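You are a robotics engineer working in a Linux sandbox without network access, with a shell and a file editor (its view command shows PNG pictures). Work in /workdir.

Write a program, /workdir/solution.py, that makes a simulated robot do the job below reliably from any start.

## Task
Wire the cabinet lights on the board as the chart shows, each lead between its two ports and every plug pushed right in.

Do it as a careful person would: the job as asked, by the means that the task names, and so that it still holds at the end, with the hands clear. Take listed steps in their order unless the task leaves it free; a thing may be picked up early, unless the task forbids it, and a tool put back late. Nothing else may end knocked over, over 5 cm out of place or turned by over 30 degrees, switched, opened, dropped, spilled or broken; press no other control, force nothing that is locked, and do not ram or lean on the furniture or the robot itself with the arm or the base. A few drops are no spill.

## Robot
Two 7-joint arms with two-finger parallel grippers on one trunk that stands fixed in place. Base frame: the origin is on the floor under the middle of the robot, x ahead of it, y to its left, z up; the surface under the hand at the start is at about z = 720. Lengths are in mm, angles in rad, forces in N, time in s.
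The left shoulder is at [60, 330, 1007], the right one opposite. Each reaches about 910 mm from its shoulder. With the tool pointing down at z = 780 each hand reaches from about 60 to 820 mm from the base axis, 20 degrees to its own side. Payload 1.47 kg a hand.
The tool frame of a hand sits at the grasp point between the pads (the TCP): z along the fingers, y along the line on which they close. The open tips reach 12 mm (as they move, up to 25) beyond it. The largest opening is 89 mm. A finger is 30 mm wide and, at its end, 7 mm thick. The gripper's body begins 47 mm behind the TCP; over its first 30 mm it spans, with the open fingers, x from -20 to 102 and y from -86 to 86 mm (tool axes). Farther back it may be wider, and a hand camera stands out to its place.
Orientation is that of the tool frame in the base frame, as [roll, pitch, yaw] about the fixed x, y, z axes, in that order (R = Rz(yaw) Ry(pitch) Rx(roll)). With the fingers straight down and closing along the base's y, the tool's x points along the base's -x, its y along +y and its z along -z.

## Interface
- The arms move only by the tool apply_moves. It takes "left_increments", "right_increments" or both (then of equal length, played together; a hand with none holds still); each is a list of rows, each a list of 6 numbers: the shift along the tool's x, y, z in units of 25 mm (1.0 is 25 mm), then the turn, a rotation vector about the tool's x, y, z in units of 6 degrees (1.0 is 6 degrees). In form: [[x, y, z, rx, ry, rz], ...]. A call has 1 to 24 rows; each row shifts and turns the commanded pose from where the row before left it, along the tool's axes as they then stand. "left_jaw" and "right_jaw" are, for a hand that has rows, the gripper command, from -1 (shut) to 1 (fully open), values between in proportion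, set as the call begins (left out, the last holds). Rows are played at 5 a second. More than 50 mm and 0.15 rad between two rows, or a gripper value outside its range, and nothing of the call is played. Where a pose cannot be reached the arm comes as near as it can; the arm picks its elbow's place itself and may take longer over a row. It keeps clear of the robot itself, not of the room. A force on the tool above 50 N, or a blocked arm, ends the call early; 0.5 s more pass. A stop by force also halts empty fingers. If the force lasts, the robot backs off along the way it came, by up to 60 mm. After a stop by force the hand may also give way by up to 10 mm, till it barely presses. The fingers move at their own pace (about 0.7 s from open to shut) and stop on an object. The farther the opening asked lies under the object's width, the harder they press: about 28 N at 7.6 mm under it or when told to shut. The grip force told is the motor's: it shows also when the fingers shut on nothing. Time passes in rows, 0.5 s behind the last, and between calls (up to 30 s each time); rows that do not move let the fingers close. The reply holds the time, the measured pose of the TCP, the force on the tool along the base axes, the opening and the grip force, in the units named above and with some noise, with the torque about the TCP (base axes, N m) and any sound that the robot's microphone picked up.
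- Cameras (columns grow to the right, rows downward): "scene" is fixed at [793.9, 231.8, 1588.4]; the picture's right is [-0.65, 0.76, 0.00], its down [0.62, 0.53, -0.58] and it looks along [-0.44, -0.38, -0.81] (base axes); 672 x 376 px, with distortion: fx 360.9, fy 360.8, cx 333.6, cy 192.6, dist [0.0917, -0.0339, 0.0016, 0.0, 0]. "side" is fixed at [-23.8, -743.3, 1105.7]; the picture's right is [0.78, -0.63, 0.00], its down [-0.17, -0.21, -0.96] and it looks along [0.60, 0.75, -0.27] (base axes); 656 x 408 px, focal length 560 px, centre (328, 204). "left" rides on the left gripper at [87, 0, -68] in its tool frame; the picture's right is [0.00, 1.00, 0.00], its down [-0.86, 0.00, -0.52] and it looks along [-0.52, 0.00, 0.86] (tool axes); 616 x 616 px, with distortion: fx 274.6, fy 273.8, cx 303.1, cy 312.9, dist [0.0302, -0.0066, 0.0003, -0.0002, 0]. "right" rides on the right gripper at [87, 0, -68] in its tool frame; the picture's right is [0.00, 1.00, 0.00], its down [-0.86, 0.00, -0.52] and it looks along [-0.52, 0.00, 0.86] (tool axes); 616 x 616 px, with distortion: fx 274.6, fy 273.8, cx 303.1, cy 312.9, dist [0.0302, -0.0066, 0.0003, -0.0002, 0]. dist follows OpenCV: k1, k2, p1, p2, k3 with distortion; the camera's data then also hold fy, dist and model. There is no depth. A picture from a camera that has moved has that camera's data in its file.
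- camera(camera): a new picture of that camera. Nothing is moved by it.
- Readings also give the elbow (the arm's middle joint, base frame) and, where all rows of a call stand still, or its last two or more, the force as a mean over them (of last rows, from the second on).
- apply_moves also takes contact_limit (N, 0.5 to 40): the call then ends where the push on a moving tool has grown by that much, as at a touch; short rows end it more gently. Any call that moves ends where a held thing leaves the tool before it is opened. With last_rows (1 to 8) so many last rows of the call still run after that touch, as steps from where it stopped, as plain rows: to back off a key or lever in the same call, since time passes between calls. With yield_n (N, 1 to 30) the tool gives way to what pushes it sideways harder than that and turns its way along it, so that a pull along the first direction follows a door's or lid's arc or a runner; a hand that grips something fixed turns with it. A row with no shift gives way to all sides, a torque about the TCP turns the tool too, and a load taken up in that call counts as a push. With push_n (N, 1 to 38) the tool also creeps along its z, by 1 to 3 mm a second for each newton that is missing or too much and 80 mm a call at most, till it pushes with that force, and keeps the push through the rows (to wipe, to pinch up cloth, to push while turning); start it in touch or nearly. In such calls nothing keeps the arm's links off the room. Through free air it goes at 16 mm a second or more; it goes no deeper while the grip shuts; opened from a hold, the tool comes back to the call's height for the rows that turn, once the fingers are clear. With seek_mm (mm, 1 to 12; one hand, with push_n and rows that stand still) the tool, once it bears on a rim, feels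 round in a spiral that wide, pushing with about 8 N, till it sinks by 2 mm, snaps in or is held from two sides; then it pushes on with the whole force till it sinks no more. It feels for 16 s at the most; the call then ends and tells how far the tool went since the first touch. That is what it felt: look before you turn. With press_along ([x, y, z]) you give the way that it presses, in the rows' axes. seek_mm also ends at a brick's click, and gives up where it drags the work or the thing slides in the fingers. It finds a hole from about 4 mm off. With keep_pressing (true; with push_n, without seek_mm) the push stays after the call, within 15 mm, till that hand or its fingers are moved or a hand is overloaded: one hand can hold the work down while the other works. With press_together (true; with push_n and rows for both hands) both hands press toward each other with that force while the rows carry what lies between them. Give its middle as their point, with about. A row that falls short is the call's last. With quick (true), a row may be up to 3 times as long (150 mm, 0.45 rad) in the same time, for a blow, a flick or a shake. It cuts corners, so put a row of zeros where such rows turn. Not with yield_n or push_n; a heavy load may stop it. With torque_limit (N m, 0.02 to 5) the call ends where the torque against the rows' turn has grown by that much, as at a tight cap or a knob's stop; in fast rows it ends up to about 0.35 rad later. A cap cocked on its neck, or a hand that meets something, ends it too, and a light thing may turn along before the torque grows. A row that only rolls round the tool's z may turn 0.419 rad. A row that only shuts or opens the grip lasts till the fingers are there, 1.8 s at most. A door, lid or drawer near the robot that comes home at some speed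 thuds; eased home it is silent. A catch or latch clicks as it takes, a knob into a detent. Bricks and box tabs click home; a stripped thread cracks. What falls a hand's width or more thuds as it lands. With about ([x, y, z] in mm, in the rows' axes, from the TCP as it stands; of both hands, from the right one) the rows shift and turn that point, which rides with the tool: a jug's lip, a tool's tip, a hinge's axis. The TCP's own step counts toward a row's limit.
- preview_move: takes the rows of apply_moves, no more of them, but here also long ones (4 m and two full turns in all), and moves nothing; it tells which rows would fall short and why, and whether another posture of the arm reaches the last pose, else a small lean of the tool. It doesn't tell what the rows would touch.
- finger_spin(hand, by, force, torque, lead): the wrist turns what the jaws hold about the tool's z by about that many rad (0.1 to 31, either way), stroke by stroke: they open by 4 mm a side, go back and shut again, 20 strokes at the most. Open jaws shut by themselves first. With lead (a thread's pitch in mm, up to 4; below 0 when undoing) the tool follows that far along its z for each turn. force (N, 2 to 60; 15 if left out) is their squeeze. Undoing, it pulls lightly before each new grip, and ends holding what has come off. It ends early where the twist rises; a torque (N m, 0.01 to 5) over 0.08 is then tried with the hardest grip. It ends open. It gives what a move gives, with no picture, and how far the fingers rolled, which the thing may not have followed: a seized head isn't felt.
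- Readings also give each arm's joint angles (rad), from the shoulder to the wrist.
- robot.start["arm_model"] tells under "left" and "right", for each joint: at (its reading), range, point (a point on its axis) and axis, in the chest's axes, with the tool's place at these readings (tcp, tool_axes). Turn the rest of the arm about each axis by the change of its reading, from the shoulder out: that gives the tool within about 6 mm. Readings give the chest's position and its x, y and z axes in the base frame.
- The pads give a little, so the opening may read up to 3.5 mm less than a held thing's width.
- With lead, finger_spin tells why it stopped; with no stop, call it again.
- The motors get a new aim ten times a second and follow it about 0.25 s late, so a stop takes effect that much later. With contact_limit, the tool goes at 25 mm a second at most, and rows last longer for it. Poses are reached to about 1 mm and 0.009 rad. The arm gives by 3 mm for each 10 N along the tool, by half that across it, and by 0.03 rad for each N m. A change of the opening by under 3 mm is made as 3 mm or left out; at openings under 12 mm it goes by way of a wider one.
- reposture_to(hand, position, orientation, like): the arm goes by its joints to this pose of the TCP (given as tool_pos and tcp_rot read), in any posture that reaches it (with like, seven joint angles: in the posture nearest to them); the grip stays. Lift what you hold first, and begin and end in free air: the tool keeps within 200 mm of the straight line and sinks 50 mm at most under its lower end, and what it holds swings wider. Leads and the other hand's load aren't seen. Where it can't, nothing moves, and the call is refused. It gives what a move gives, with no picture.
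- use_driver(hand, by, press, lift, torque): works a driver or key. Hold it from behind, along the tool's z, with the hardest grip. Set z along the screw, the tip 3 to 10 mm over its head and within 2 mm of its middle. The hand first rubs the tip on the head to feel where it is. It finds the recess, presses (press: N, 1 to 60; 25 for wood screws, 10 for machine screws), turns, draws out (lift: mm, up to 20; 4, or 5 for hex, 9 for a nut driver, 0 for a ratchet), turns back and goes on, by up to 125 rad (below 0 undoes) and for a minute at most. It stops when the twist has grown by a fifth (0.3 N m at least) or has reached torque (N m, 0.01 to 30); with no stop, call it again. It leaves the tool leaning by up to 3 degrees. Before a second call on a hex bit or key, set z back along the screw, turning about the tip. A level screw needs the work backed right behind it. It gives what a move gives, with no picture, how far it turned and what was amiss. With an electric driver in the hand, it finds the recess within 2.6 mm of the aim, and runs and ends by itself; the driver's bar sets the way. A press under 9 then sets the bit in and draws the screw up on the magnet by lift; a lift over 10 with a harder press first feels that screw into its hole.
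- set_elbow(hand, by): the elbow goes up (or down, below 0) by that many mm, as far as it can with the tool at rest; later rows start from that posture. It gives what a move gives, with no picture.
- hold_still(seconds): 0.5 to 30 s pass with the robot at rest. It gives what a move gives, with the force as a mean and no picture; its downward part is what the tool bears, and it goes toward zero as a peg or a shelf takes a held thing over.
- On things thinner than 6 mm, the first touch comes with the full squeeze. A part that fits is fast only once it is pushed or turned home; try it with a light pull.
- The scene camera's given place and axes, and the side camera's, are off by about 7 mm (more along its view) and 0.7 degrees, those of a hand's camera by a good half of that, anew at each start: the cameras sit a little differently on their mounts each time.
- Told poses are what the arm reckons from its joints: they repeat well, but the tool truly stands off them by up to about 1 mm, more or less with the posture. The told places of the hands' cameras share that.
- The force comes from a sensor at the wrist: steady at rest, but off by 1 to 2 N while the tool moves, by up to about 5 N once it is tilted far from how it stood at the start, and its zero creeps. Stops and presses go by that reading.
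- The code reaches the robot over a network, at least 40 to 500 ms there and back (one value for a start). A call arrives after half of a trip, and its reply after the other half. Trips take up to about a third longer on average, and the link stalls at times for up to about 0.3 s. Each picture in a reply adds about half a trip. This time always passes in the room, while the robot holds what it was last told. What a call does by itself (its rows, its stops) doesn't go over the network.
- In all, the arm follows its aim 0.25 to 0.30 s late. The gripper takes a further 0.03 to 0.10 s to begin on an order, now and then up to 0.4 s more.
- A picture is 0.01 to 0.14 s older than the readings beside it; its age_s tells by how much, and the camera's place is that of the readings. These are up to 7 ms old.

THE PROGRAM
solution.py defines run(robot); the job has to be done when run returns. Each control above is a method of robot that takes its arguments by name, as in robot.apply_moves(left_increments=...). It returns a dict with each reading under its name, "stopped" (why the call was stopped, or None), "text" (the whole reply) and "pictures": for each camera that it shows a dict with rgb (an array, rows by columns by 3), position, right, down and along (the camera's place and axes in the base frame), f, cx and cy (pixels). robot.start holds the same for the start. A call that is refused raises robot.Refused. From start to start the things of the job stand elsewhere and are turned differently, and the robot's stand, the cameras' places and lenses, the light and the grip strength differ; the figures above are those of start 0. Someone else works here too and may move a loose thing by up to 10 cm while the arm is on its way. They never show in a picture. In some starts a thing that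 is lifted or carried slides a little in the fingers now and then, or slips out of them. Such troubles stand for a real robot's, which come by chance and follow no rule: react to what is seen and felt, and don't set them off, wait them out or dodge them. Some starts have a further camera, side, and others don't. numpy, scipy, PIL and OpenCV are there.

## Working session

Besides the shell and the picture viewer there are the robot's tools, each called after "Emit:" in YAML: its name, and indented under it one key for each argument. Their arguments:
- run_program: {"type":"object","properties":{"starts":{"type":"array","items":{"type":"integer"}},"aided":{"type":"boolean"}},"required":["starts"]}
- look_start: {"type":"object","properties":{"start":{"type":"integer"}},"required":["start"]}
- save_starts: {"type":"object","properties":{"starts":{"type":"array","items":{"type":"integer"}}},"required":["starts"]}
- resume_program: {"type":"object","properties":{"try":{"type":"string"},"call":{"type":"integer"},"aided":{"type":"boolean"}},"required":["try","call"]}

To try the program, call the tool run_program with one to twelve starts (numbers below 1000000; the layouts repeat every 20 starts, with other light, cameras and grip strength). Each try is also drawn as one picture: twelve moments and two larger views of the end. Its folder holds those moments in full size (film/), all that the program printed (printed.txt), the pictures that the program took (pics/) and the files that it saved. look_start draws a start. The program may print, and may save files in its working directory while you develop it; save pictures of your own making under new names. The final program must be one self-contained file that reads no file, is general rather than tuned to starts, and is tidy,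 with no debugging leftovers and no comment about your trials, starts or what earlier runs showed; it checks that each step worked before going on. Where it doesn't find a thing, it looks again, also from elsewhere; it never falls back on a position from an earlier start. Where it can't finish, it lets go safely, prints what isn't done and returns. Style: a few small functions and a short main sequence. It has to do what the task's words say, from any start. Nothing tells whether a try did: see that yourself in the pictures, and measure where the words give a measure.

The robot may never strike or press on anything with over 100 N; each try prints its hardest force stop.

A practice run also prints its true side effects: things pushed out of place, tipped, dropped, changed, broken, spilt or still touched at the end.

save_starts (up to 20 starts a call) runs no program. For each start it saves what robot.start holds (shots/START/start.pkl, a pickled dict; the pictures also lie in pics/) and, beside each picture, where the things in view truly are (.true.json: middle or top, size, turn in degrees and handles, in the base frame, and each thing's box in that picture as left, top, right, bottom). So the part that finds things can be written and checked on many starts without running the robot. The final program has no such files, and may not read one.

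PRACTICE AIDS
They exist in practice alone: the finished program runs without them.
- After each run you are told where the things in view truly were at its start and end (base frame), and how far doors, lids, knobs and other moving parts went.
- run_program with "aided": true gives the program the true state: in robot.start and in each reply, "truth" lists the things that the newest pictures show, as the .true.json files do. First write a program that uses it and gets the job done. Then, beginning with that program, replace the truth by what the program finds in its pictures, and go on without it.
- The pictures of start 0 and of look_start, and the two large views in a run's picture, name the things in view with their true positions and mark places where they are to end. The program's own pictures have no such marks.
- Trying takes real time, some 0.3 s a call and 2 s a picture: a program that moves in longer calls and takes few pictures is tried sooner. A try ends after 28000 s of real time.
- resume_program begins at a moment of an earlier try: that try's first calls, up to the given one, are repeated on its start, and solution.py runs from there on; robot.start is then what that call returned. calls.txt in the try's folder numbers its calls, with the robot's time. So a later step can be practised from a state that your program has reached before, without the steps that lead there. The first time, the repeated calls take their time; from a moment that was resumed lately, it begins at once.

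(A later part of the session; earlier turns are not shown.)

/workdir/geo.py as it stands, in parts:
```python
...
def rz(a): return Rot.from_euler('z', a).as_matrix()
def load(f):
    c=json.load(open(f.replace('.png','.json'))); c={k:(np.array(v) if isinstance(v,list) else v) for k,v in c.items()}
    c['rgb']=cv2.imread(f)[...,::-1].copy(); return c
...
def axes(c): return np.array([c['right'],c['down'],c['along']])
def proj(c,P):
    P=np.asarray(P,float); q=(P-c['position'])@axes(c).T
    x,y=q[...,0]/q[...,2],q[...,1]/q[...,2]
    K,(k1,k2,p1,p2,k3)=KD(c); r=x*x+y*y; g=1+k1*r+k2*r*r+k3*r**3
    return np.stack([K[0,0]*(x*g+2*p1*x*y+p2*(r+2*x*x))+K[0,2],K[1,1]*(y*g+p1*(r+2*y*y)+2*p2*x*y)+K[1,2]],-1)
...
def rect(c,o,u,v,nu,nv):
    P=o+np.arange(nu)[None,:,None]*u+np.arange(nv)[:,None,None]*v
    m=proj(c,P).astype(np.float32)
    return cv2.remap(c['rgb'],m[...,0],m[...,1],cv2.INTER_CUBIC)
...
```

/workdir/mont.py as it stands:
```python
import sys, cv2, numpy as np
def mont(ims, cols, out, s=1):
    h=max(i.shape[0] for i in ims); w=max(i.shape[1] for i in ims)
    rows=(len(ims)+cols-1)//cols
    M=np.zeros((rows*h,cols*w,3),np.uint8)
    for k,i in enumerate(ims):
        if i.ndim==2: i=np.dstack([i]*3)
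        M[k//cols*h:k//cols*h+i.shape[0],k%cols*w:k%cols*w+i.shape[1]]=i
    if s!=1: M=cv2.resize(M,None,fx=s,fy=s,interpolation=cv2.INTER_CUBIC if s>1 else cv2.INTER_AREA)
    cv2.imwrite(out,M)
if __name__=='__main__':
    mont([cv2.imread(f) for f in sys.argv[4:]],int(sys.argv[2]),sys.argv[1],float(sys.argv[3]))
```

Emit:
run_program:
  starts: [0,2,6,7,10,11]
  aided: true

```text
start 0: the program ran to its end; ended at 86 s after 68 calls; force stops 0; side effects: none; picture: runs/003_start0/film.png
truly, at the start (base frame, mm): red lead middle [420.0, 201.0, 735.0]; red plug middle [492.0, 237.0, 738.0], turned -89.0 degrees; red plug middle [493.0, 167.0, 738.0], turned -89.0 degrees; yellow lead middle [422.0, 91.0, 735.0]; yellow plug middle [494.0, 127.0, 738.0], turned -89.0 degrees; yellow plug middle [495.0, 57.0, 738.0], turned -89.0 degrees; blue lead middle [396.0, -300.0, 735.0]; blue plug middle [501.0, -223.0, 738.0], turned -89.0 degrees; blue plug middle [503.0, -373.0, 738.0], turned -89.0 degrees; green lead middle [410.0, -140.0, 735.0]; green plug middle [498.0, -93.0, 738.0], turned -89.0 degrees; green plug middle [500.0, -183.0, 738.0], turned -89.0 degrees; black lead middle [424.0, -19.0, 735.0]; black plug middle [496.0, 17.0, 738.0], turned -89.0 degrees; black plug middle [497.0, -53.0, 738.0], turned -89.0 degrees; lighting board middle [470.0, -69.0, 767.0], turned -89.0 degrees
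truly, at the end (base frame, mm): red lead middle [420.0, 201.0, 735.0]; red plug middle [492.0, 237.0, 738.0], turned -89.0 degrees; red plug middle [493.0, 167.0, 738.0], turned -89.0 degrees; yellow lead middle [422.0, 91.0, 735.0]; yellow plug middle [494.0, 127.0, 738.0], turned -89.0 degrees; yellow plug middle [495.0, 57.0, 738.0], turned -89.0 degrees; blue lead middle [396.0, -300.0, 735.0]; blue plug middle [501.0, -223.0, 738.0], turned -89.0 degrees; blue plug middle [503.0, -373.0, 738.0], turned -89.0 degrees; green lead middle [410.0, -140.0, 735.0]; green plug middle [498.0, -93.0, 738.0], turned -89.0 degrees; green plug middle [500.0, -183.0, 738.0], turned -89.0 degrees; black lead middle [424.0, -19.0, 735.0]; black plug middle [496.0, 17.0, 738.0], turned -89.0 degrees; black plug middle [497.0, -53.0, 738.0], turned -89.0 degrees; lighting board middle [470.0, -69.0, 767.0], turned -89.0 degrees
951, 2.363, -0.656, 0.515, -2.323]
go right [ 522.4 -208.1  850. ] err [ 0.7 -0.3 -0.1] [ 0.003 -0.002 -0.005] F [-1.1 -0.3  0.7] gap 22.1 None 51.0 []
[2.419, -0.216, -2.105, 2.314, -0.661, 0.63, -1.819]
go right [ 521.4 -148.1  850. ] err [-0.4  0.2 -0.1] [-0.006 -0.003  0.007] F [-0.5 -0.5 -0.2] gap 22.1 None 53.9 []
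[2.253, -0.407, -1.892, 2.316, -0.731, 0.532, -2.71]
go right [ 551.9 -177.6  870. ] err [-0.1  0.5  0. ] [ 0.005  0.003 -0.003] F [ 0.5  0.5 -0.1] gap 22.1 None 55.9 []
[2.552, -0.607, -2.1, 1.824, -0.497, 1.178, -2.52]
go right [ 491.9 -178.6  820. ] err [ 0.1 -0.8  0.1] [ 0.    -0.     0.003] F [-1.8 -1.1  0.3] gap 22.1 None 58.4 []
[2.59, -0.152, -2.33, 2.492, -1.85, 0.234, -1.155]
go right [ 517.4 -208.2  850. ] err [-0.2  0.2 -0.5] [-0.006  0.    -0.002] F [-0.8 -1.3  1.7] gap 22.1 None 60.5 []
[2.691, -0.281, -2.208, 2.231, -0.965, 0.946, -2.086]
go right [ 516.4 -148.2  850. ] err [0.2 0.4 1. ] [ 0.001  0.001 -0.001] F [-0.1 -0.7 -2. ] gap 22.1 None 63.2 []
[2.049, -0.494, -1.817, 2.461, -0.391, 0.232, -2.616]
go right [ 518.7 -278.2  850. ] err [ 0.5 -1.2 -0.7] [0.001 0.003 0.001] F [-0.8 -0.5 -0.4] gap 22.1 None 65.3 []
[1.831, -0.197, -1.749, 2.459, -0.501, 0.431, -2.672]
go right [515.2 -78.2 850. ] err [ 0.5  0.1 -0.6] [ 0.     0.005 -0.002] F [-0.4 -0.5  0.1] gap 22.1 None 67.8 []
[2.677, -0.401, -2.108, 2.18, -0.803, 0.665, -2.04]
go right [ 511.9 -178.3  950. ] err [-1.4 -0.   0.6] [ 0.004 -0.01   0.001] F [-0.7  0.2  0. ] gap 22.1 None 69.9 []
[1.682, -0.29, -1.267, 2.215, -0.449, 0.885, -2.492]
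go right [ 414. -300.  900.] err [-0.5  0.1  1. ] [-0.004  0.002  0.002] F [-0.1 -0.6  0. ] gap 22.1 None 72.2 []
[1.237, -0.641, -1.073, 2.508, -0.642, 1.075, -2.557]
go right [ 444.  -299.5  800. ] err [-0.1  0.2  0.2] [0.001 0.    0.   ] F [-0.2  0.   0.1] gap 88.8 None 74.1 []
go right [ 454.  -299.3  765. ] err [ 0.9 -0.4 -0.2] [-0.     0.004  0.002] F [-0.3 -0.2 -0.2] gap 0.0 None 79.7 []
go right [ 454.  -299.3  745. ] err [-0.2  0.4 11.3] [-0.     0.002  0.   ] F [-0.5 -0.3  0.1] gap 0.0 stopped in row 6 (right hand): the force on the tool changed by as much as was asked; the commanded pose now lies on the row's line, as far along as the tool got 81.8 []
touch [ 453.8 -298.9  756.3] [-0.5 -0.3  0.1]
go right [ 454.  -299.3  850. ] err [ 0.1 -0.9  0. ] [-0.     0.002  0.   ] F [ 0.  -0.5 -0.1] gap 0.0 None 83.8 []
go right [ 380. -330. 1000.] err [-1.3  0.6 -0.2] [ 0.003 -0.008 -0.001] F [ 0.5 -0.4  0.3] gap 0.0 None 85.8 []

start 2: the program ran to its end; ended at 82 s after 68 calls; force stops 0; side effects: none; picture: runs/003_start2/film.png
truly, at the start (base frame, mm): red lead middle [392.0, 357.0, 735.0]; red plug middle [464.0, 392.0, 738.0], turned -89.0 degrees; red plug middle [465.0, 322.0, 738.0], turned -89.0 degrees; yellow lead middle [394.0, 247.0, 735.0]; yellow plug middle [466.0, 282.0, 738.0], turned -89.0 degrees; yellow plug middle [467.0, 212.0, 738.0], turned -89.0 degrees; blue lead middle [366.0, -144.0, 735.0]; blue plug middle [471.0, -68.0, 738.0], turned -89.0 degrees; blue plug middle [473.0, -218.0, 738.0], turned -89.0 degrees; green lead middle [380.0, 16.0, 735.0]; green plug middle [469.0, 62.0, 738.0], turned -89.0 degrees; green plug middle [470.0, -28.0, 738.0], turned -89.0 degrees; black lead middle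 [396.0, 136.0, 735.0]; black plug middle [467.0, 172.0, 738.0], turned -89.0 degrees; black plug middle [468.0, 102.0, 738.0], turned -89.0 degrees; lighting board middle [441.0, 87.0, 767.0], turned -89.0 degrees
truly, at the end (base frame, mm): red lead middle [392.0, 357.0, 735.0]; red plug middle [464.0, 392.0, 738.0], turned -89.0 degrees; red plug middle [465.0, 322.0, 738.0], turned -89.0 degrees; yellow lead middle [394.0, 247.0, 735.0]; yellow plug middle [466.0, 282.0, 738.0], turned -89.0 degrees; yellow plug middle [467.0, 212.0, 738.0], turned -89.0 degrees; blue lead middle [366.0, -144.0, 735.0]; blue plug middle [471.0, -68.0, 738.0], turned -89.0 degrees; blue plug middle [473.0, -218.0, 738.0], turned -89.0 degrees; green lead middle [380.0, 16.0, 735.0]; green plug middle [469.0, 62.0, 738.0], turned -89.0 degrees; green plug middle [470.0, -28.0, 738.0], turned -89.0 degrees; black lead middle [396.0, 136.0, 735.0]; black plug middle [467.0, 172.0, 738.0], turned -89.0 degrees; black plug middle [468.0, 102.0, 738.0], turned -89.0 degrees; lighting board middle [441.0, 87.0, 767.0], turned -89.0 degrees
 0.3 -0.4 -0.4] gap 22.1 None 46.0 []
[0.55, 0.237, 0.112, 2.175, -0.354, 0.55, -2.215]
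go right [493.4 -52.1 850. ] err [ 0.1 -0.8 -0.6] [ 0.002 -0.007  0.003] F [ 0.2 -0.3  0. ] gap 22.1 None 48.0 []
[0.613, 0.239, 0.028, 2.142, -0.398, 0.682, -1.698]
go right [492.4   7.9 850. ] err [ 0.4  0.  -0.2] [-0.003 -0.002 -0.001] F [ 0.4 -0.1  0. ] gap 22.1 None 50.6 []
[0.419, 0.281, 0.257, 2.142, -0.272, 0.485, -2.71]
go right [522.9 -21.6 870. ] err [0.5 0.5 1.1] [-0.001  0.001  0.   ] F [0.2 0.4 0.4] gap 22.1 None 52.6 []
[0.363, 0.485, 0.239, 1.663, -0.038, 1.124, -2.559]
go right [462.9 -22.6 820. ] err [-0.7 -0.5 -0.4] [0.007 0.004 0.   ] F [ 0.2 -0.2  0.1] gap 22.1 None 55.0 []
[0.792, 0.222, -0.113, 2.344, -1.351, 0.342, -1.216]
go right [488.4 -52.2 850. ] err [-0.7  0.1  0. ] [-0.002 -0.     0.004] F [ 0.1 -0.1 -0.3] gap 22.1 None 57.1 []
[0.785, 0.353, -0.024, 1.976, -0.593, 1.0, -2.084]
go right [487.4   7.8 850. ] err [ 0.4 -0.6 -0.1] [-0.001 -0.002 -0.003] F [-0.4 -0.2  0. ] gap 22.1 None 59.7 []
[0.19, 0.248, 0.492, 2.327, 0.469, 0.138, -2.908]
go right [ 489.7 -122.2  850. ] err [-0.1 -0.   0.6] [ 0.001  0.004 -0.003] F [ 0.1  0.  -0.2] gap 22.1 None 61.8 []
[0.356, 0.079, 0.115, 2.395, -0.279, 0.45, -2.449]
go right [486.2  77.8 850. ] err [-0.5  0.6 -1.2] [-0.002 -0.002 -0.002] F [0.2 0.1 0.1] gap 22.1 None 64.4 []
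[0.621, 0.431, 0.209, 1.887, -0.44, 0.691, -2.032]
go right [482.9 -22.3 950. ] err [-0.2 -0.1  0.1] [-0.001 -0.001  0.01 ] F [ 0.4 -0.2  0. ] gap 22.1 None 66.4 []
[0.417, 0.096, 0.257, 2.021, -0.166, 0.894, -2.403]
go right [ 385. -144.  900.] err [-0.3  0.5  0. ] [ 0.004  0.    -0.004] F [0.2 0.1 0.3] gap 22.1 None 68.6 []
[0.356, -0.234, 0.161, 2.489, 0.051, 0.883, -2.676]
go right [ 415.  -143.5  800. ] err [ 0.9 -0.4  0.4] [ 0.002  0.004 -0.004] F [ 0.1 -0.3  0. ] gap 88.8 None 70.5 []
go right [ 425.  -143.3  765. ] err [ 0.6 -0.2  0.3] [-0.007 -0.002 -0.002] F [ 0.4 -0.1  0.1] gap 0.0 None 76.0 []
go right [ 425.  -143.3  745. ] err [ 0.1 -0.4 11.6] [-0.007 -0.002 -0.002] F [0.1 0.  0.3] gap 0.0 stopped in row 7 (right hand): the force on the tool changed by as much as was asked; the commanded pose now lies on the row's line, as far along as the tool got 78.1 []
touch [ 425.1 -143.7  756.6] [0.1 0.  0.3]
go right [ 425.  -143.3  850. ] err [-0.2 -0.2  0.3] [0.    0.005 0.007] F [ 0.2 -0.2 -0.4] gap 0.0 None 79.9 []
go right [ 380. -330. 1000.] err [-1.4 -0.4 -0.8] [ 0.003 -0.003  0.   ] F [0.  0.1 0.1] gap 0.0 None 82.4 []

start 6: the program ran to its end; ended at 99 s after 68 calls; force stops 0; side effects: none; picture: runs/003_start6/film.png
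truly, at the start (base frame, mm): red lead middle [598.0, 324.0, 735.0]; red plug middle [672.0, 356.0, 738.0], turned -92.0 degrees; red plug middle [669.0, 286.0, 738.0], turned -92.0 degrees; yellow lead middle [594.0, 214.0, 735.0]; yellow plug middle [668.0, 246.0, 738.0], turned -92.0 degrees; yellow plug middle [665.0, 176.0, 738.0], turned -92.0 degrees; blue lead middle [546.0, -175.0, 735.0]; blue plug middle [655.0, -104.0, 738.0], turned -92.0 degrees; blue plug middle [649.0, -253.0, 738.0], turned -92.0 degrees; green lead middle [568.0, -15.0, 735.0]; green plug middle [659.0, 26.0, 738.0], turned -92.0 degrees; green plug middle [656.0, -64.0, 738.0], turned -92.0 degrees; black lead middle [590.0, 104.0, 735.0]; black plug middle [663.0, 136.0, 738.0], turned -92.0 degrees; black plug middle [661.0, 66.0, 738.0], turned -92.0 degrees; lighting board middle [633.0, 52.0, 767.0], turned -92.0 degrees
truly, at the end (base frame, mm): red lead middle [598.0, 324.0, 735.0]; red plug middle [672.0, 356.0, 738.0], turned -92.0 degrees; red plug middle [669.0, 286.0, 738.0], turned -92.0 degrees; yellow lead middle [594.0, 214.0, 735.0]; yellow plug middle [668.0, 246.0, 738.0], turned -92.0 degrees; yellow plug middle [665.0, 176.0, 738.0], turned -92.0 degrees; blue lead middle [546.0, -175.0, 735.0]; blue plug middle [655.0, -104.0, 738.0], turned -92.0 degrees; blue plug middle [649.0, -253.0, 738.0], turned -92.0 degrees; green lead middle [568.0, -15.0, 735.0]; green plug middle [659.0, 26.0, 738.0], turned -92.0 degrees; green plug middle [656.0, -64.0, 738.0], turned -92.0 degrees; black lead middle [590.0, 104.0, 735.0]; black plug middle [663.0, 136.0, 738.0], turned -92.0 degrees; black plug middle [661.0, 66.0, 738.0], turned -92.0 degrees
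gap 22.4 None 56.1 []
[0.485, 0.644, -0.052, 1.553, -0.14, 0.719, -2.566]
go right [678.1 -89.7 850. ] err [-0.1 -0.3 -1.5] [ 0.002  0.001 -0.002] F [-0.1 -0.1 -0.2] gap 22.4 None 59.2 []
[0.606, 0.686, -0.232, 1.485, -0.094, 0.84, -2.089]
go right [680.2 -29.7 850. ] err [0.  0.1 0.4] [-0.002 -0.003  0.001] F [-0.1 -0.2  0. ] gap 22.4 None 62.4 []
[0.368, 0.688, 0.112, 1.492, -0.131, 0.705, -3.011]
go right [709.1 -60.7 870. ] err [-5.6  5.6 -3.7] [ 0.016 -0.068  0.077] F [ 0.4  0.3 -0.4] gap 22.4 None 64.7 []
[0.377, 1.244, 0.066, 0.363, -0.023, 1.599, -2.784]
go right [649.1 -58.6 820. ] err [-0.2 -0.2 -0.1] [-0.    -0.    -0.002] F [-0.1  0.  -0.2] gap 22.4 None 67.6 []
[0.852, 0.6, -0.452, 1.944, -0.532, 0.136, -2.056]
go right [673.1 -89.5 850. ] err [0.5 0.1 0.1] [-0.001  0.001  0.001] F [-0.1 -0.3 -0.1] gap 22.4 None 69.8 []
[0.703, 0.789, -0.26, 1.33, -0.368, 1.065, -2.464]
go right [675.2 -29.5 850. ] err [ 0.  -0.6  0.3] [-0.003  0.    -0.002] F [ 0.1 -0.3  0. ] gap 22.4 None 72.9 []
[0.195, 0.625, 0.257, 1.705, 0.305, 0.421, -2.927]
go right [ 670.6 -159.4  850. ] err [-0.9  0.9  0.2] [ 0.003 -0.003  0.002] F [-0.3  0.6 -0.2] gap 22.4 None 75.2 []
[0.278, 0.513, 0.016, 1.773, -0.154, 0.607, -2.704]
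go right [677.6  40.4 850. ] err [ 0.6 -1.6 -1.2] [-0.001  0.004 -0.002] F [-0.2 -0.2 -0.4] gap 22.4 None 77.8 []
[0.569, 0.846, 0.01, 1.204, -0.201, 0.888, -2.417]
go right [669.1 -59.3 950. ] err [0.6 0.3 0.1] [ 0.001 -0.     0.001] F [ 0.1  0.1 -0.2] gap 22.4 None 80.3 []
[0.401, 0.583, 0.061, 1.328, -0.129, 1.079, -2.608]
go right [ 565.  -175.8  900. ] err [-0.1  0.2  0. ] [ 0.001 -0.007  0.003] F [ 0.   0.4 -0.3] gap 22.4 None 82.7 []
[0.271, 0.255, 0.03, 1.922, -0.01, 0.958, -2.805]
go right [ 595.  -176.8  800. ] err [-0.6 -0.2  0. ] [ 0.001  0.005 -0.007] F [ 0.1 -0.1 -0.3] gap 88.4 None 84.8 []
go right [ 605.  -177.2  765. ] err [ 0.6  0.1 -0.3] [0.002 0.003 0.003] F [-0.5 -0.6 -0.4] gap 0.0 None 91.3 []
go right [ 605.  -177.2  745. ] err [ 0.1 -0.2 11.1] [0.002 0.002 0.003] F [-0.1  0.  -0.2] gap 0.0 stopped in row 6 (right hand): the force on the tool changed by as much as was asked; the commanded pose now lies on the row's line, as far along as the tool got 93.3 []
touch [ 605.1 -177.4  756.1] [-0.1  0.  -0.2]
go right [ 605.  -177.2  850. ] err [-0.6  0.5 -0.2] [-0.007  0.     0.003] F [-0.2 -0.3 -0.4] gap 0.0 None 95.4 []
go right [ 380. -330. 1000.] err [-1.   1.  -0.6] [ 0.001 -0.002 -0.006] F [ 0.3 -0.3 -0.4] gap 0.0 None 98.6 []

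start 7: the program ran to its end; ended at 94 s after 68 calls; force stops 0; side effects: none; picture: runs/003_start7/film.png
truly, at the start (base frame, mm): red lead middle [504.0, 343.0, 735.0]; red plug middle [578.0, 373.0, 738.0], turned -93.0 degrees; red plug middle [575.0, 303.0, 738.0], turned -93.0 degrees; yellow lead middle [498.0, 233.0, 735.0]; yellow plug middle [572.0, 263.0, 738.0], turned -93.0 degrees; yellow plug middle [569.0, 193.0, 738.0], turned -93.0 degrees; blue lead middle [444.0, -155.0, 735.0]; blue plug middle [553.0, -86.0, 738.0], turned -93.0 degrees; blue plug middle [545.0, -236.0, 738.0], turned -93.0 degrees; green lead middle [469.0, 4.0, 735.0]; green plug middle [560.0, 44.0, 738.0], turned -93.0 degrees; green plug middle [556.0, -46.0, 738.0], turned -93.0 degrees; black lead middle [492.0, 123.0, 735.0]; black plug middle [566.0, 153.0, 738.0], turned -93.0 degrees; black plug middle [563.0, 84.0, 738.0], turned -93.0 degrees; lighting board middle [535.0, 70.0, 767.0], turned -93.0 degrees
truly, at the end (base frame, mm): red lead middle [504.0, 343.0, 735.0]; red plug middle [578.0, 373.0, 738.0], turned -93.0 degrees; red plug middle [575.0, 303.0, 738.0], turned -93.0 degrees; yellow lead middle [498.0, 233.0, 735.0]; yellow plug middle [572.0, 263.0, 738.0], turned -93.0 degrees; yellow plug middle [569.0, 193.0, 738.0], turned -93.0 degrees; blue lead middle [444.0, -155.0, 735.0]; blue plug middle [553.0, -86.0, 738.0], turned -93.0 degrees; blue plug middle [545.0, -236.0, 738.0], turned -93.0 degrees; green lead middle [469.0, 4.0, 735.0]; green plug middle [560.0, 44.0, 738.0], turned -93.0 degrees; green plug middle [556.0, -46.0, 738.0], turned -93.0 degrees; black lead middle [492.0, 123.0, 735.0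]; black plug middle [566.0, 153.0, 738.0], turned -93.0 degrees; black plug middle [563.0, 84.0, 738.0], turned -93.0 degrees; lighting board middle [535.0, 70.0, 767.0], turned -93.0 degrees
] gap 22.8 None 53.2 []
[1.004, 0.456, -0.492, 1.937, 0.099, 0.59, -2.592]
go right [577.6 -72.4 850. ] err [-0.2 -0.6  0.7] [-0.    -0.004 -0.003] F [0.6 0.2 0.1] gap 22.8 None 55.5 []
[1.124, 0.508, -0.663, 1.892, 0.101, 0.721, -2.089]
go right [580.7 -12.5 850. ] err [-0.2  0.1 -0.5] [-0.001  0.002 -0.   ] F [ 0.1  0.1 -0.2] gap 22.8 None 58.8 []
[0.799, 0.456, -0.258, 1.892, 0.119, 0.557, -3.039]
go right [609.1 -44.  870. ] err [0.3 0.  0.4] [ 0.004  0.001 -0.001] F [-0.2 -0.2 -0.4] gap 22.8 None 61.2 []
[0.635, 0.723, -0.269, 1.288, 0.255, 1.285, -2.758]
go right [549.2 -40.9 820. ] err [-0.3  0.8 -0.7] [ 0.001 -0.003  0.005] F [ 1.2  0.4 -0.3] gap 22.8 None 64.0 []
[1.428, 0.541, -0.866, 2.26, -0.316, 0.051, -2.047]
go right [572.6 -72.2 850. ] err [-0.2 -0.3  0.7] [-0.004  0.001  0.001] F [ 0.4  0.4 -0.3] gap 22.8 None 66.3 []
[1.171, 0.62, -0.648, 1.738, -0.182, 0.948, -2.429]
go right [575.8 -12.2 850. ] err [-0.6  0.5 -0.5] [ 0.001 -0.    -0.002] F [-0.8  0.1  0.3] gap 22.8 None 69.2 []
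[0.471, 0.386, 0.087, 2.065, 0.628, 0.274, -3.056]
go right [ 568.9 -142.1  850. ] err [ 0.2 -1.1 -0.1] [ 0.001 -0.003 -0.001] F [ 0.5  0.3 -0.1] gap 22.8 None 71.5 []
[0.641, 0.267, -0.271, 2.162, -0.086, 0.482, -2.628]
go right [579.4  57.7 850. ] err [ 0.6  0.2 -0.8] [-0.003  0.002 -0.002] F [ 0.9  0.1 -0.1] gap 22.8 None 74.2 []
[0.852, 0.604, -0.201, 1.627, -0.099, 0.735, -2.323]
go right [569.2 -41.9 950. ] err [ 0.  -0.8  1.2] [-0.001  0.002 -0.001] F [ 0.9 -0.2  0.5] gap 22.8 None 76.6 []
[0.745, 0.298, -0.223, 1.756, -0.037, 0.951, -2.534]
go right [ 463.  -156.5  900. ] err [ 1.  -0.4 -0.6] [0.008 0.001 0.002] F [ 0.1  0.4 -0.2] gap 22.8 None 79.1 []
[0.654, -0.017, -0.251, 2.267, 0.003, 0.888, -2.69]
go right [ 493.  -158.1  800. ] err [ 0.5  0.1 -0.7] [-0.002  0.     0.003] F [0.1 0.2 0.3] gap 88.4 None 81.2 []
go right [ 503.  -158.6  765. ] err [0.6 0.  0.5] [-0.003 -0.002  0.002] F [0.5 0.4 0.3] gap 0.0 None 87.4 []
go right [ 503.  -158.6  745. ] err [-1.   0.4 11.2] [-0.004 -0.002  0.002] F [0.2 0.  0.2] gap 0.0 stopped in row 7 (right hand): the force on the tool changed by as much as was asked; the commanded pose now lies on the row's line, as far along as the tool got 89.6 []
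touch [ 502.  -158.2  756.2] [0.2 0.  0.2]
go right [ 503.  -158.6  850. ] err [ 1.1 -1.1 -0.2] [ 0.002  0.004 -0.005] F [-0.2 -0.2 -0.3] gap 0.0 None 91.7 []
go right [ 380. -330. 1000.] err [ 0.  -0.2  0. ] [-0.002 -0.002  0.001] F [ 0.6 -0.2 -0.1] gap 0.0 None 94.3 []

start 10: the program ran to its end; ended at 97 s after 68 calls; force stops 0; side effects: none; picture: runs/003_start10/film.png
truly, at the start (base frame, mm): red lead middle [407.0, 162.0, 735.0]; red plug middle [482.0, 193.0, 738.0], turned -94.0 degrees; red plug middle [477.0, 123.0, 738.0], turned -93.0 degrees; yellow lead middle [400.0, 53.0, 735.0]; yellow plug middle [475.0, 83.0, 738.0], turned -94.0 degrees; yellow plug middle [470.0, 13.0, 738.0], turned -93.0 degrees; blue lead middle [343.0, -335.0, 735.0]; blue plug middle [453.0, -267.0, 738.0], turned -94.0 degrees; blue plug middle [444.0, -416.0, 738.0], turned -94.0 degrees; green lead middle [369.0, -176.0, 735.0]; green plug middle [461.0, -137.0, 738.0], turned -94.0 degrees; green plug middle [456.0, -227.0, 738.0], turned -94.0 degrees; black lead middle [394.0, -57.0, 735.0]; black plug middle [468.0, -27.0, 738.0], turned -94.0 degrees; black plug middle [464.0, -97.0, 738.0], turned -93.0 degrees; lighting board middle [436.0, -110.0, 767.0], turned -94.0 degrees
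truly, at the end (base frame, mm): red lead middle [407.0, 162.0, 735.0]; red plug middle [482.0, 193.0, 738.0], turned -94.0 degrees; red plug middle [477.0, 123.0, 738.0], turned -93.0 degrees; yellow lead middle [400.0, 53.0, 735.0]; yellow plug middle [475.0, 83.0, 738.0], turned -94.0 degrees; yellow plug middle [470.0, 13.0, 738.0], turned -93.0 degrees; blue lead middle [343.0, -335.0, 735.0]; blue plug middle [453.0, -267.0, 738.0], turned -94.0 degrees; blue plug middle [444.0, -416.0, 738.0], turned -94.0 degrees; green lead middle [369.0, -176.0, 735.0]; green plug middle [461.0, -137.0, 738.0], turned -94.0 degrees; green plug middle [456.0, -227.0, 738.0], turned -94.0 degrees; black lead middle [394.0, -57.0, 735.0]; black plug middle [468.0, -27.0, 738.0], turned -94.0 degrees; black plug middle [464.0, -97.0, 738.0], turned -93.0 degrees; lighting board middle [436.0, -110.0, 767.0], turned -94.0 degrees
e 54.6 []
[1.758, -0.707, -1.461, 2.491, -1.189, 0.859, -1.948]
go right [ 476.1 -253.1  850. ] err [ 0.7 -0.4 -0.4] [ 0.003 -0.002 -0.   ] F [0.2 0.3 0. ] gap 22.0 None 57.0 []
[1.752, -0.56, -1.471, 2.459, -1.08, 0.88, -1.515]
go right [ 480.3 -193.3  850. ] err [ 0.1  0.7 -0.2] [-0.006  0.002  0.008] F [0.2 0.1 0.2] gap 22.0 None 60.2 []
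[1.852, -0.822, -1.518, 2.443, -1.211, 0.855, -2.374]
go right [ 508.1 -225.3  870. ] err [-0.6  0.4  0.2] [ 0.007  0.003 -0.001] F [-0.1  0.4  0.6] gap 22.0 None 62.7 []
[2.115, -0.81, -1.679, 2.032, -0.77, 1.271, -2.288]
go right [ 448.3 -221.1  820. ] err [ 0.1 -0.3 -0.4] [-0.003 -0.005  0.   ] F [ 0.6  0.  -0.3] gap 22.0 None 65.6 []
[1.655, -0.473, -1.442, 2.71, -1.892, 0.585, -1.248]
go right [ 471.1 -252.8  850. ] err [-0.7 -0.   0.1] [ 0.003 -0.     0.001] F [ 0.1  0.1 -0.3] gap 22.0 None 68.1 []
[2.039, -0.311, -1.607, 2.412, -1.038, 1.002, -1.986]
go right [ 475.3 -192.9  850. ] err [ 0.9 -0.6 -0.2] [-0.005 -0.001 -0.005] F [ 0.9 -0.4  0.1] gap 22.0 None 71.1 []
[1.674, -0.799, -1.616, 2.571, -1.124, 0.421, -2.073]
go right [ 466.2 -322.6  850. ] err [ 0.1 -0.5  0. ] [0.002 0.002 0.002] F [ 0.  -0.3 -0.1] gap 22.0 None 73.7 []
[1.372, -0.684, -1.389, 2.578, -1.134, 0.754, -2.246]
go right [ 480.2 -123.1  850. ] err [0.9 0.1 0.3] [-0.001  0.004 -0.   ] F [ 0.4 -0.5  0.5] gap 22.0 None 76.5 []
[2.229, -0.468, -1.705, 2.344, -0.977, 0.738, -1.866]
go right [ 468.2 -222.5  950. ] err [-0.9 -0.1 -0.3] [ 0.003 -0.008  0.003] F [ 0.1 -0.4 -0.2] gap 22.0 None 78.9 []
[1.595, -0.709, -1.134, 2.351, -0.836, 1.115, -2.171]
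go right [ 360.1 -335.3  900. ] err [-1.6  0.6  0. ] [-0.  0.  0.] F [0.  0.  0.5] gap 22.0 None 81.6 []
[1.143, -1.035, -1.028, 2.649, -0.86, 1.328, -2.358]
go right [ 390.  -337.3  800. ] err [ 0.7 -0.5 -0.1] [-0.001  0.007  0.   ] F [0.2 0.3 0.3] gap 88.9 None 83.8 []
go right [ 400. -338.  765.] err [ 0.2  0.5 -0.3] [-0.006 -0.001  0.   ] F [0.2 0.1 0. ] gap 0.0 None 90.6 []
go right [ 400. -338.  745.] err [ 0.2  0.1 11.5] [0.002 0.001 0.   ] F [0.1 0.  0.4] gap 0.0 stopped in row 6 (right hand): the force on the tool changed by as much as was asked; the commanded pose now lies on the row's line, as far along as the tool got 92.7 []
touch [ 400.2 -337.9  756.5] [0.1 0.  0.4]
go right [ 400. -338.  850.] err [-0.4 -0.1  1. ] [ 0.001 -0.002  0.   ] F [ 0.2 -0.2  0.5] gap 0.0 None 95.0 []
go right [ 380. -330. 1000.] err [ 0.2  0.2 -0.4] [ 0.002  0.001 -0.002] F [ 0.1 -0.1  0.4] gap 0.0 None 97.1 []

start 11: the program ran to its end; ended at 87 s after 68 calls; force stops 0; side effects: none; picture: runs/003_start11/film.png
truly, at the start (base frame, mm): red lead middle [597.0, 363.0, 735.0]; red plug middle [669.0, 398.0, 738.0], turned -89.0 degrees; red plug middle [670.0, 328.0, 738.0], turned -89.0 degrees; yellow lead middle [598.0, 253.0, 735.0]; yellow plug middle [670.0, 288.0, 738.0], turned -89.0 degrees; yellow plug middle [671.0, 218.0, 738.0], turned -89.0 degrees; blue lead middle [570.0, -138.0, 735.0]; blue plug middle [675.0, -62.0, 738.0], turned -89.0 degrees; blue plug middle [677.0, -212.0, 738.0], turned -89.0 degrees; green lead middle [584.0, 22.0, 735.0]; green plug middle [673.0, 68.0, 738.0], turned -89.0 degrees; green plug middle [674.0, -22.0, 738.0], turned -89.0 degrees; black lead middle [600.0, 142.0, 735.0]; black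 plug middle [672.0, 178.0, 738.0], turned -89.0 degrees; black plug middle [673.0, 108.0, 738.0], turned -89.0 degrees; lighting board middle [646.0, 93.0, 767.0], turned -89.0 degrees
truly, at the end (base frame, mm): red lead middle [597.0, 363.0, 735.0]; red plug middle [669.0, 398.0, 738.0], turned -89.0 degrees; red plug middle [670.0, 328.0, 738.0], turned -89.0 degrees; yellow lead middle [598.0, 253.0, 735.0]; yellow plug middle [670.0, 288.0, 738.0], turned -89.0 degrees; yellow plug middle [671.0, 218.0, 738.0], turned -89.0 degrees; blue lead middle [570.0, -138.0, 735.0]; blue plug middle [675.0, -62.0, 738.0], turned -89.0 degrees; blue plug middle [677.0, -212.0, 738.0], turned -89.0 degrees; green lead middle [584.0, 22.0, 735.0]; green plug middle [673.0, 68.0, 738.0], turned -89.0 degrees; green plug middle [674.0, -22.0, 738.0], turned -89.0 degrees; black lead middle [600.0, 142.0, 735.0]; black plug middle [672.0, 178.0, 738.0], turned -89.0 degrees; black plug middle [673.0, 108.0, 738.0], turned -89.0 degrees
2.1 None 49.6 []
[0.518, 0.773, -0.042, 1.335, -0.122, 0.805, -2.59]
go right [698.4 -46.1 850. ] err [ 0.2 -0.8 -0.7] [-0.006  0.002 -0.   ] F [-0.4  0.   0. ] gap 22.1 None 51.8 []
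[0.625, 0.824, -0.223, 1.246, -0.073, 0.944, -2.115]
go right [697.4  13.9 850. ] err [0.1 0.1 1.2] [ 0.    -0.002  0.004] F [-0.1 -0.4  0.2] gap 22.1 None 54.7 []
[0.421, 0.822, 0.115, 1.26, -0.127, 0.801, -3.037]
go right [727.9 -15.6 870. ] err [-15.   14.3 -10.1] [ 0.049 -0.186  0.199] F [-0.1  0.1 -0.2] gap 22.1 None 56.5 []
[0.442, 1.203, 0.082, 0.483, -0.065, 1.403, -2.883]
go right [667.9 -16.6 820. ] err [-0.2 -0.4  0.3] [-0.001 -0.     0.006] F [-0.2  0.1 -0.1] gap 22.1 None 58.8 []
[0.817, 0.679, -0.374, 1.798, -0.445, 0.187, -2.164]
go right [693.4 -46.2 850. ] err [ 0.6 -0.1  0.4] [ 0.001 -0.    -0.002] F [-0.3 -0.1  0. ] gap 22.1 None 60.9 []
[0.707, 0.939, -0.246, 1.066, -0.335, 1.161, -2.517]
go right [692.4  13.8 850. ] err [-0.9  0.1  0.2] [-0.006 -0.002 -0.004] F [0.1 0.1 0. ] gap 22.1 None 63.5 []
[0.248, 0.737, 0.264, 1.52, 0.211, 0.49, -2.855]
go right [ 694.7 -116.2  850. ] err [ 0.9 -0.7  0.3] [0.003 0.002 0.003] F [0.  0.3 0.1] gap 22.1 None 65.6 []
[0.368, 0.632, -0.033, 1.58, -0.094, 0.686, -2.751]
go right [691.2  83.8 850. ] err [-0.4  0.7 -0.7] [0.001 0.004 0.001] F [ 0.1 -0.1  0.2] gap 22.1 None 68.1 []
[0.637, 1.037, -0.037, 0.867, -0.133, 1.028, -2.482]
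go right [687.9 -16.3 950. ] err [ 0.3 -0.4  0.9] [-0.001 -0.003  0.003] F [-0.1 -0.2  0.4] gap 22.1 None 70.3 []
[0.483, 0.742, 0.007, 1.068, -0.091, 1.175, -2.646]
go right [ 590. -138.  900.] err [-0.8  1.2 -0.5] [ 0.    -0.002 -0.002] F [-0.2 -0.1  0.3] gap 22.1 None 72.5 []
[0.363, 0.372, -0.014, 1.756, 0.005, 1.014, -2.81]
go right [ 620.  -137.5  800. ] err [ 0.4 -0.2 -0.7] [-0.004  0.003 -0.002] F [-0.2 -0.1 -0.1] gap 88.4 None 74.5 []
go right [ 630.  -137.3  765. ] err [-0.3 -0.4 -0.2] [ 0.004  0.    -0.004] F [-0.1 -0.4 -0.3] gap 0.0 None 80.2 []
go right [ 630.  -137.3  745. ] err [-0.5 -0.1 11.8] [ 0.004  0.    -0.004] F [-0.1 -0.3  0.4] gap 0.0 stopped in row 6 (right hand): the force on the tool changed by as much as was asked; the commanded pose now lies on the row's line, as far along as the tool got 82.1 []
touch [ 629.5 -137.4  756.8] [-0.1 -0.3  0.4]
go right [ 630.  -137.3  850. ] err [-0.6 -0.1 -1.1] [-0.006 -0.002  0.005] F [-0.2 -0.4  0. ] gap 0.0 None 84.0 []
go right [ 380. -330. 1000.] err [ 0.5 -0.3  1.4] [ 0.003 -0.001  0.006] F [-0.2  0.   0.4] gap 0.0 None 87.2 []
```

```bash
cd /workdir; cat > t5.py <<'E'
from geo import *
import sys
from scipy.optimize import least_squares
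from scipy import ndimage as ndi
np.set_printoptions(precision=2,suppress=True,linewidth=200)
PY=np.array([225,166,116,52,14,-24,-62,-135,-207,-278.])
def holes(c,o,B,ys,z0=771,reach=13,res=.4):
    out={}
    n=int((reach+8)/res); g=np.arange(-n,n+1)*res
    k=np.arange(-17,18)*res; r=np.hypot(*np.meshgrid(k,k)); ang=np.arctan2(*np.meshgrid(k,k))
    inner=(r<2.8).astype(np.float32); inner/=inner.sum()
    sect=[((r>4.3)&(r<6.2)&(np.cos(ang-a)>.9)).astype(np.float32) for a in np.arange(8)*np.pi/4]
    L=np.log(c['rgb'].astype(np.float32).mean(2)+10)
    for i,y in enumerate(ys):
        P=o+np.stack(np.broadcast_arrays(75,y+g[None,:],z0+g[:,None]),-1)@B.T
        m=proj(c,P).astype(np.float32)
        v=P[n,n]-c['position']; v/=np.linalg.norm(v)
        if m.min()<3 or m.max()>612 or v@B[:,0]<0.3: continue
        I=cv2.remap(L,m[...,0],m[...,1],cv2.INTER_CUBIC)
        mid=cv2.filter2D(I,-1,inner); S=np.array([cv2.filter2D(I,-1,s/s.sum()) for s in sect])
        sc=S.min(0)-mid-0.5*(S.max(0)-S.min(0)); sc[np.hypot(*np.meshgrid(g,g))>reach]=-1
        j=np.unravel_index(sc.argmax(),sc.shape)
        if sc[j]<0.03: continue
        # centroid of the dark disc
        cy,cx=j
        for it in range(3):
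            rr=np.hypot(*np.meshgrid(np.arange(2*n+1)-cx,np.arange(2*n+1)-cy))*res
            w=np.clip((S.mean(0)[j]-I)/(S.mean(0)[j]-mid[j])*2-.5,0,1)*(rr<5)
            cy,cx=ndi.center_of_mass(w)
        out[i]=(proj(c,o+B@[75,y+(cx-n)*res,z0+(cy-n)*res]),sc[j])
    return out
def camof(d,x):
    c=dict(d['cam']); A=axes(c)@d['R']  # cam axes in tool
    c['position']=c['position']+d['R']@x[:3]
    A=axes(c)@Rot.from_rotvec(d['R']@x[3:6]).as_matrix().T
    c['right'],c['down'],c['along']=A
    return c
def solve(f):
    D=pickle.load(open(f,'rb')); T=D['T']; b=[t for t in T if t['name']=='lighting board'][0]
    B=rz(np.radians(b['yaw']+90)); o=np.array([*b['centre'][:2],0])
    obs=[]
    for d in D['data']:
        if d['tag']=='survey':
            for i,(uv,sc) in holes(d['cam'],o,B,PY).items(): obs.append((d,i,uv,sc))
    def res(x):
        Bb=rz(x[12]); r=[]
        for d,i,uv,sc in obs:
            c=camof(d,x[:6] if d['side']=='left' else x[6:12])
            r.append(proj(c,o+B@Bb@[x[13],x[15+i],x[14]])-uv)
        return np.ravel(r)
    x0=np.r_[np.zeros(13),75,771,PY]
    s=least_squares(res,x0,loss='cauchy',f_scale=.7,x_scale=np.r_[[1,1,1,.005,.005,.005]*2,.005,np.ones(12)])
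    return D,o,B,obs,s
if __name__=='__main__':
  for f in sorted(glob.glob('runs/003*/data.pkl')):
    D,o,B,obs,s=solve(f); x=s.x; e=np.hypot(*s.fun.reshape(-1,2).T)
    print(f,len(obs),'med',np.median(e).round(2),'>2:',(e>2).sum(),np.bincount([i for _,i,_,_ in obs]))
    print('  L',x[:3],np.degrees(x[3:6]),'R',x[6:9],np.degrees(x[9:12]),'yaw',np.degrees(x[12]).round(2),x[13:])
    print('  touch',[d['p'][2] for d in D['data'] if d['tag']=='touch'],[(i,round(float(sc),2),round(float(ee),1)) for (d,i,uv,sc),ee in zip(obs,e) if ee>2])
    pickle.dump(x,open(f.replace('data','cal'),'wb'))
E
python3 t5.py
```

```text
runs/003_start0/data.pkl 96 med 0.3 >2: 0 [ 7  7 11 12 12 12 13 11  7  4]
  L [ 9.02 -0.22 -6.1 ] [0.06 0.07 0.12] R [-0.49 -4.53 -3.14] [-0.19 -0.27  0.01] yaw 0.04 [  74.32  777.01  225.86  160.84  110.88   47.8     9.71  -28.3   -66.29 -139.27 -211.35 -283.32]
  touch [np.float64(756.6), np.float64(756.3)] []
runs/003_start10/data.pkl 116 med 0.39 >2: 0 [ 9 11 14 14 14 14 14 13  9  4]
  L [1.99 2.26 5.58] [ 0.16 -0.3  -0.15] R [ 2.89  3.06 -2.58] [ 0.2  -0.4   0.17] yaw 0.41 [  73.63  776.55  225.69  160.82  110.71   47.67    9.66  -28.35  -66.54 -139.56 -211.77 -284.01]
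  touch [np.float64(756.2), np.float64(756.5)] []
runs/003_start11/data.pkl 119 med 0.35 >2: 0 [ 9 11 14 16 14 14 14 14  9  4]
  L [-2.94  0.09 -0.26] [ 0.29  0.27 -0.1 ] R [ 2.47 -1.05 -4.81] [ 0.08 -0.08  0.14] yaw -0.24 [  74.34  777.34  225.91  161.09  111.14   48.17   10.22  -27.75  -65.78 -138.63 -210.7  -282.66]
  touch [np.float64(755.9), np.float64(756.8)] []
runs/003_start2/data.pkl 114 med 0.31 >2: 0 [ 7 11 14 14 14 14 14 14  8  4]
  L [ 1.68 -1.59 -0.12] [ 0.29 -0.22  0.3 ] R [-1.13 -3.27 -6.46] [-0.14 -0.34  0.07] yaw -0.18 [  74.46  777.04  224.34  159.48  109.46   46.4     8.34  -29.7   -67.76 -140.77 -212.79 -284.81]
  touch [np.float64(756.3), np.float64(756.6)] []
runs/003_start6/data.pkl 117 med 0.42 >2: 0 [ 8 11 14 15 14 14 15 13  9  4]
  L [ 1.39  2.39 -5.27] [ 0.07 -0.29  0.06] R [-4.19 -1.13  0.46] [-0.1   0.12 -0.41] yaw -0.08 [  75.21  776.76  225.73  160.84  110.87   47.85   10.01  -27.95  -66.03 -138.99 -211.11 -283.38]
  touch [np.float64(756.3), np.float64(756.1)] []
runs/003_start7/data.pkl 87 med 0.27 >2: 0 [ 7 10 11  8 11  9 10 10  7  4]
  L [-5.12  1.43 11.33] [-0.26  0.14 -0.01] R [-0.64 -1.39  1.06] [ 0.3  -0.26  0.3 ] yaw -0.11 [  74.97  777.73  224.58  159.45  109.57   46.73    8.92  -28.98  -66.99 -139.91 -211.89 -283.96]
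  touch [np.float64(756.6), np.float64(756.2)] []
```

```bash
cd /workdir; cat > t6.py <<'E'
from t5 import *
ims=[];f2=[]
for s in (0,2,10):
    f=f'runs/003_start{s}/data.pkl'
    D=pickle.load(open(f,'rb')); x=pickle.load(open(f.replace('data','cal'),'rb'))
    b=[t for t in D['T'] if t['name']=='lighting board'][0]
    B=rz(np.radians(b['yaw']+90)+x[12]); o=np.array([*b['centre'][:2],0])+B@[x[13]-75,x[15+4]-9,0]
    for d in D['data']:
        c=camof(d,x[:6] if d['side']=='left' else x[6:12])
        if d['tag']=='survey' and abs((B.T@(d['p']-o))[0]-80)<3:
            y=125 if d['side']=='left' else -115
            im=rect(c,o+B@[60,y+15,738],B@[0,-.1,0],B@[-.1,0,0],300,700)[...,::-1].copy()
            for k in range(0,700,50): cv2.line(im,(0,k),(40,k),(255,0,0),1); cv2.putText(im,str(60-k//10),(0,k+14),0,.5,(0,0,0))
            ims.append(im)
        if d['tag'] in('half','touch') and s!=10: f2.append(d['cam']['rgb'][300:470,230:390,::-1])
mont(ims,6,'v/a.png'); mont(f2,4,'v/b.png',3)
E
python3 t6.py
```

```text
(no output)
```

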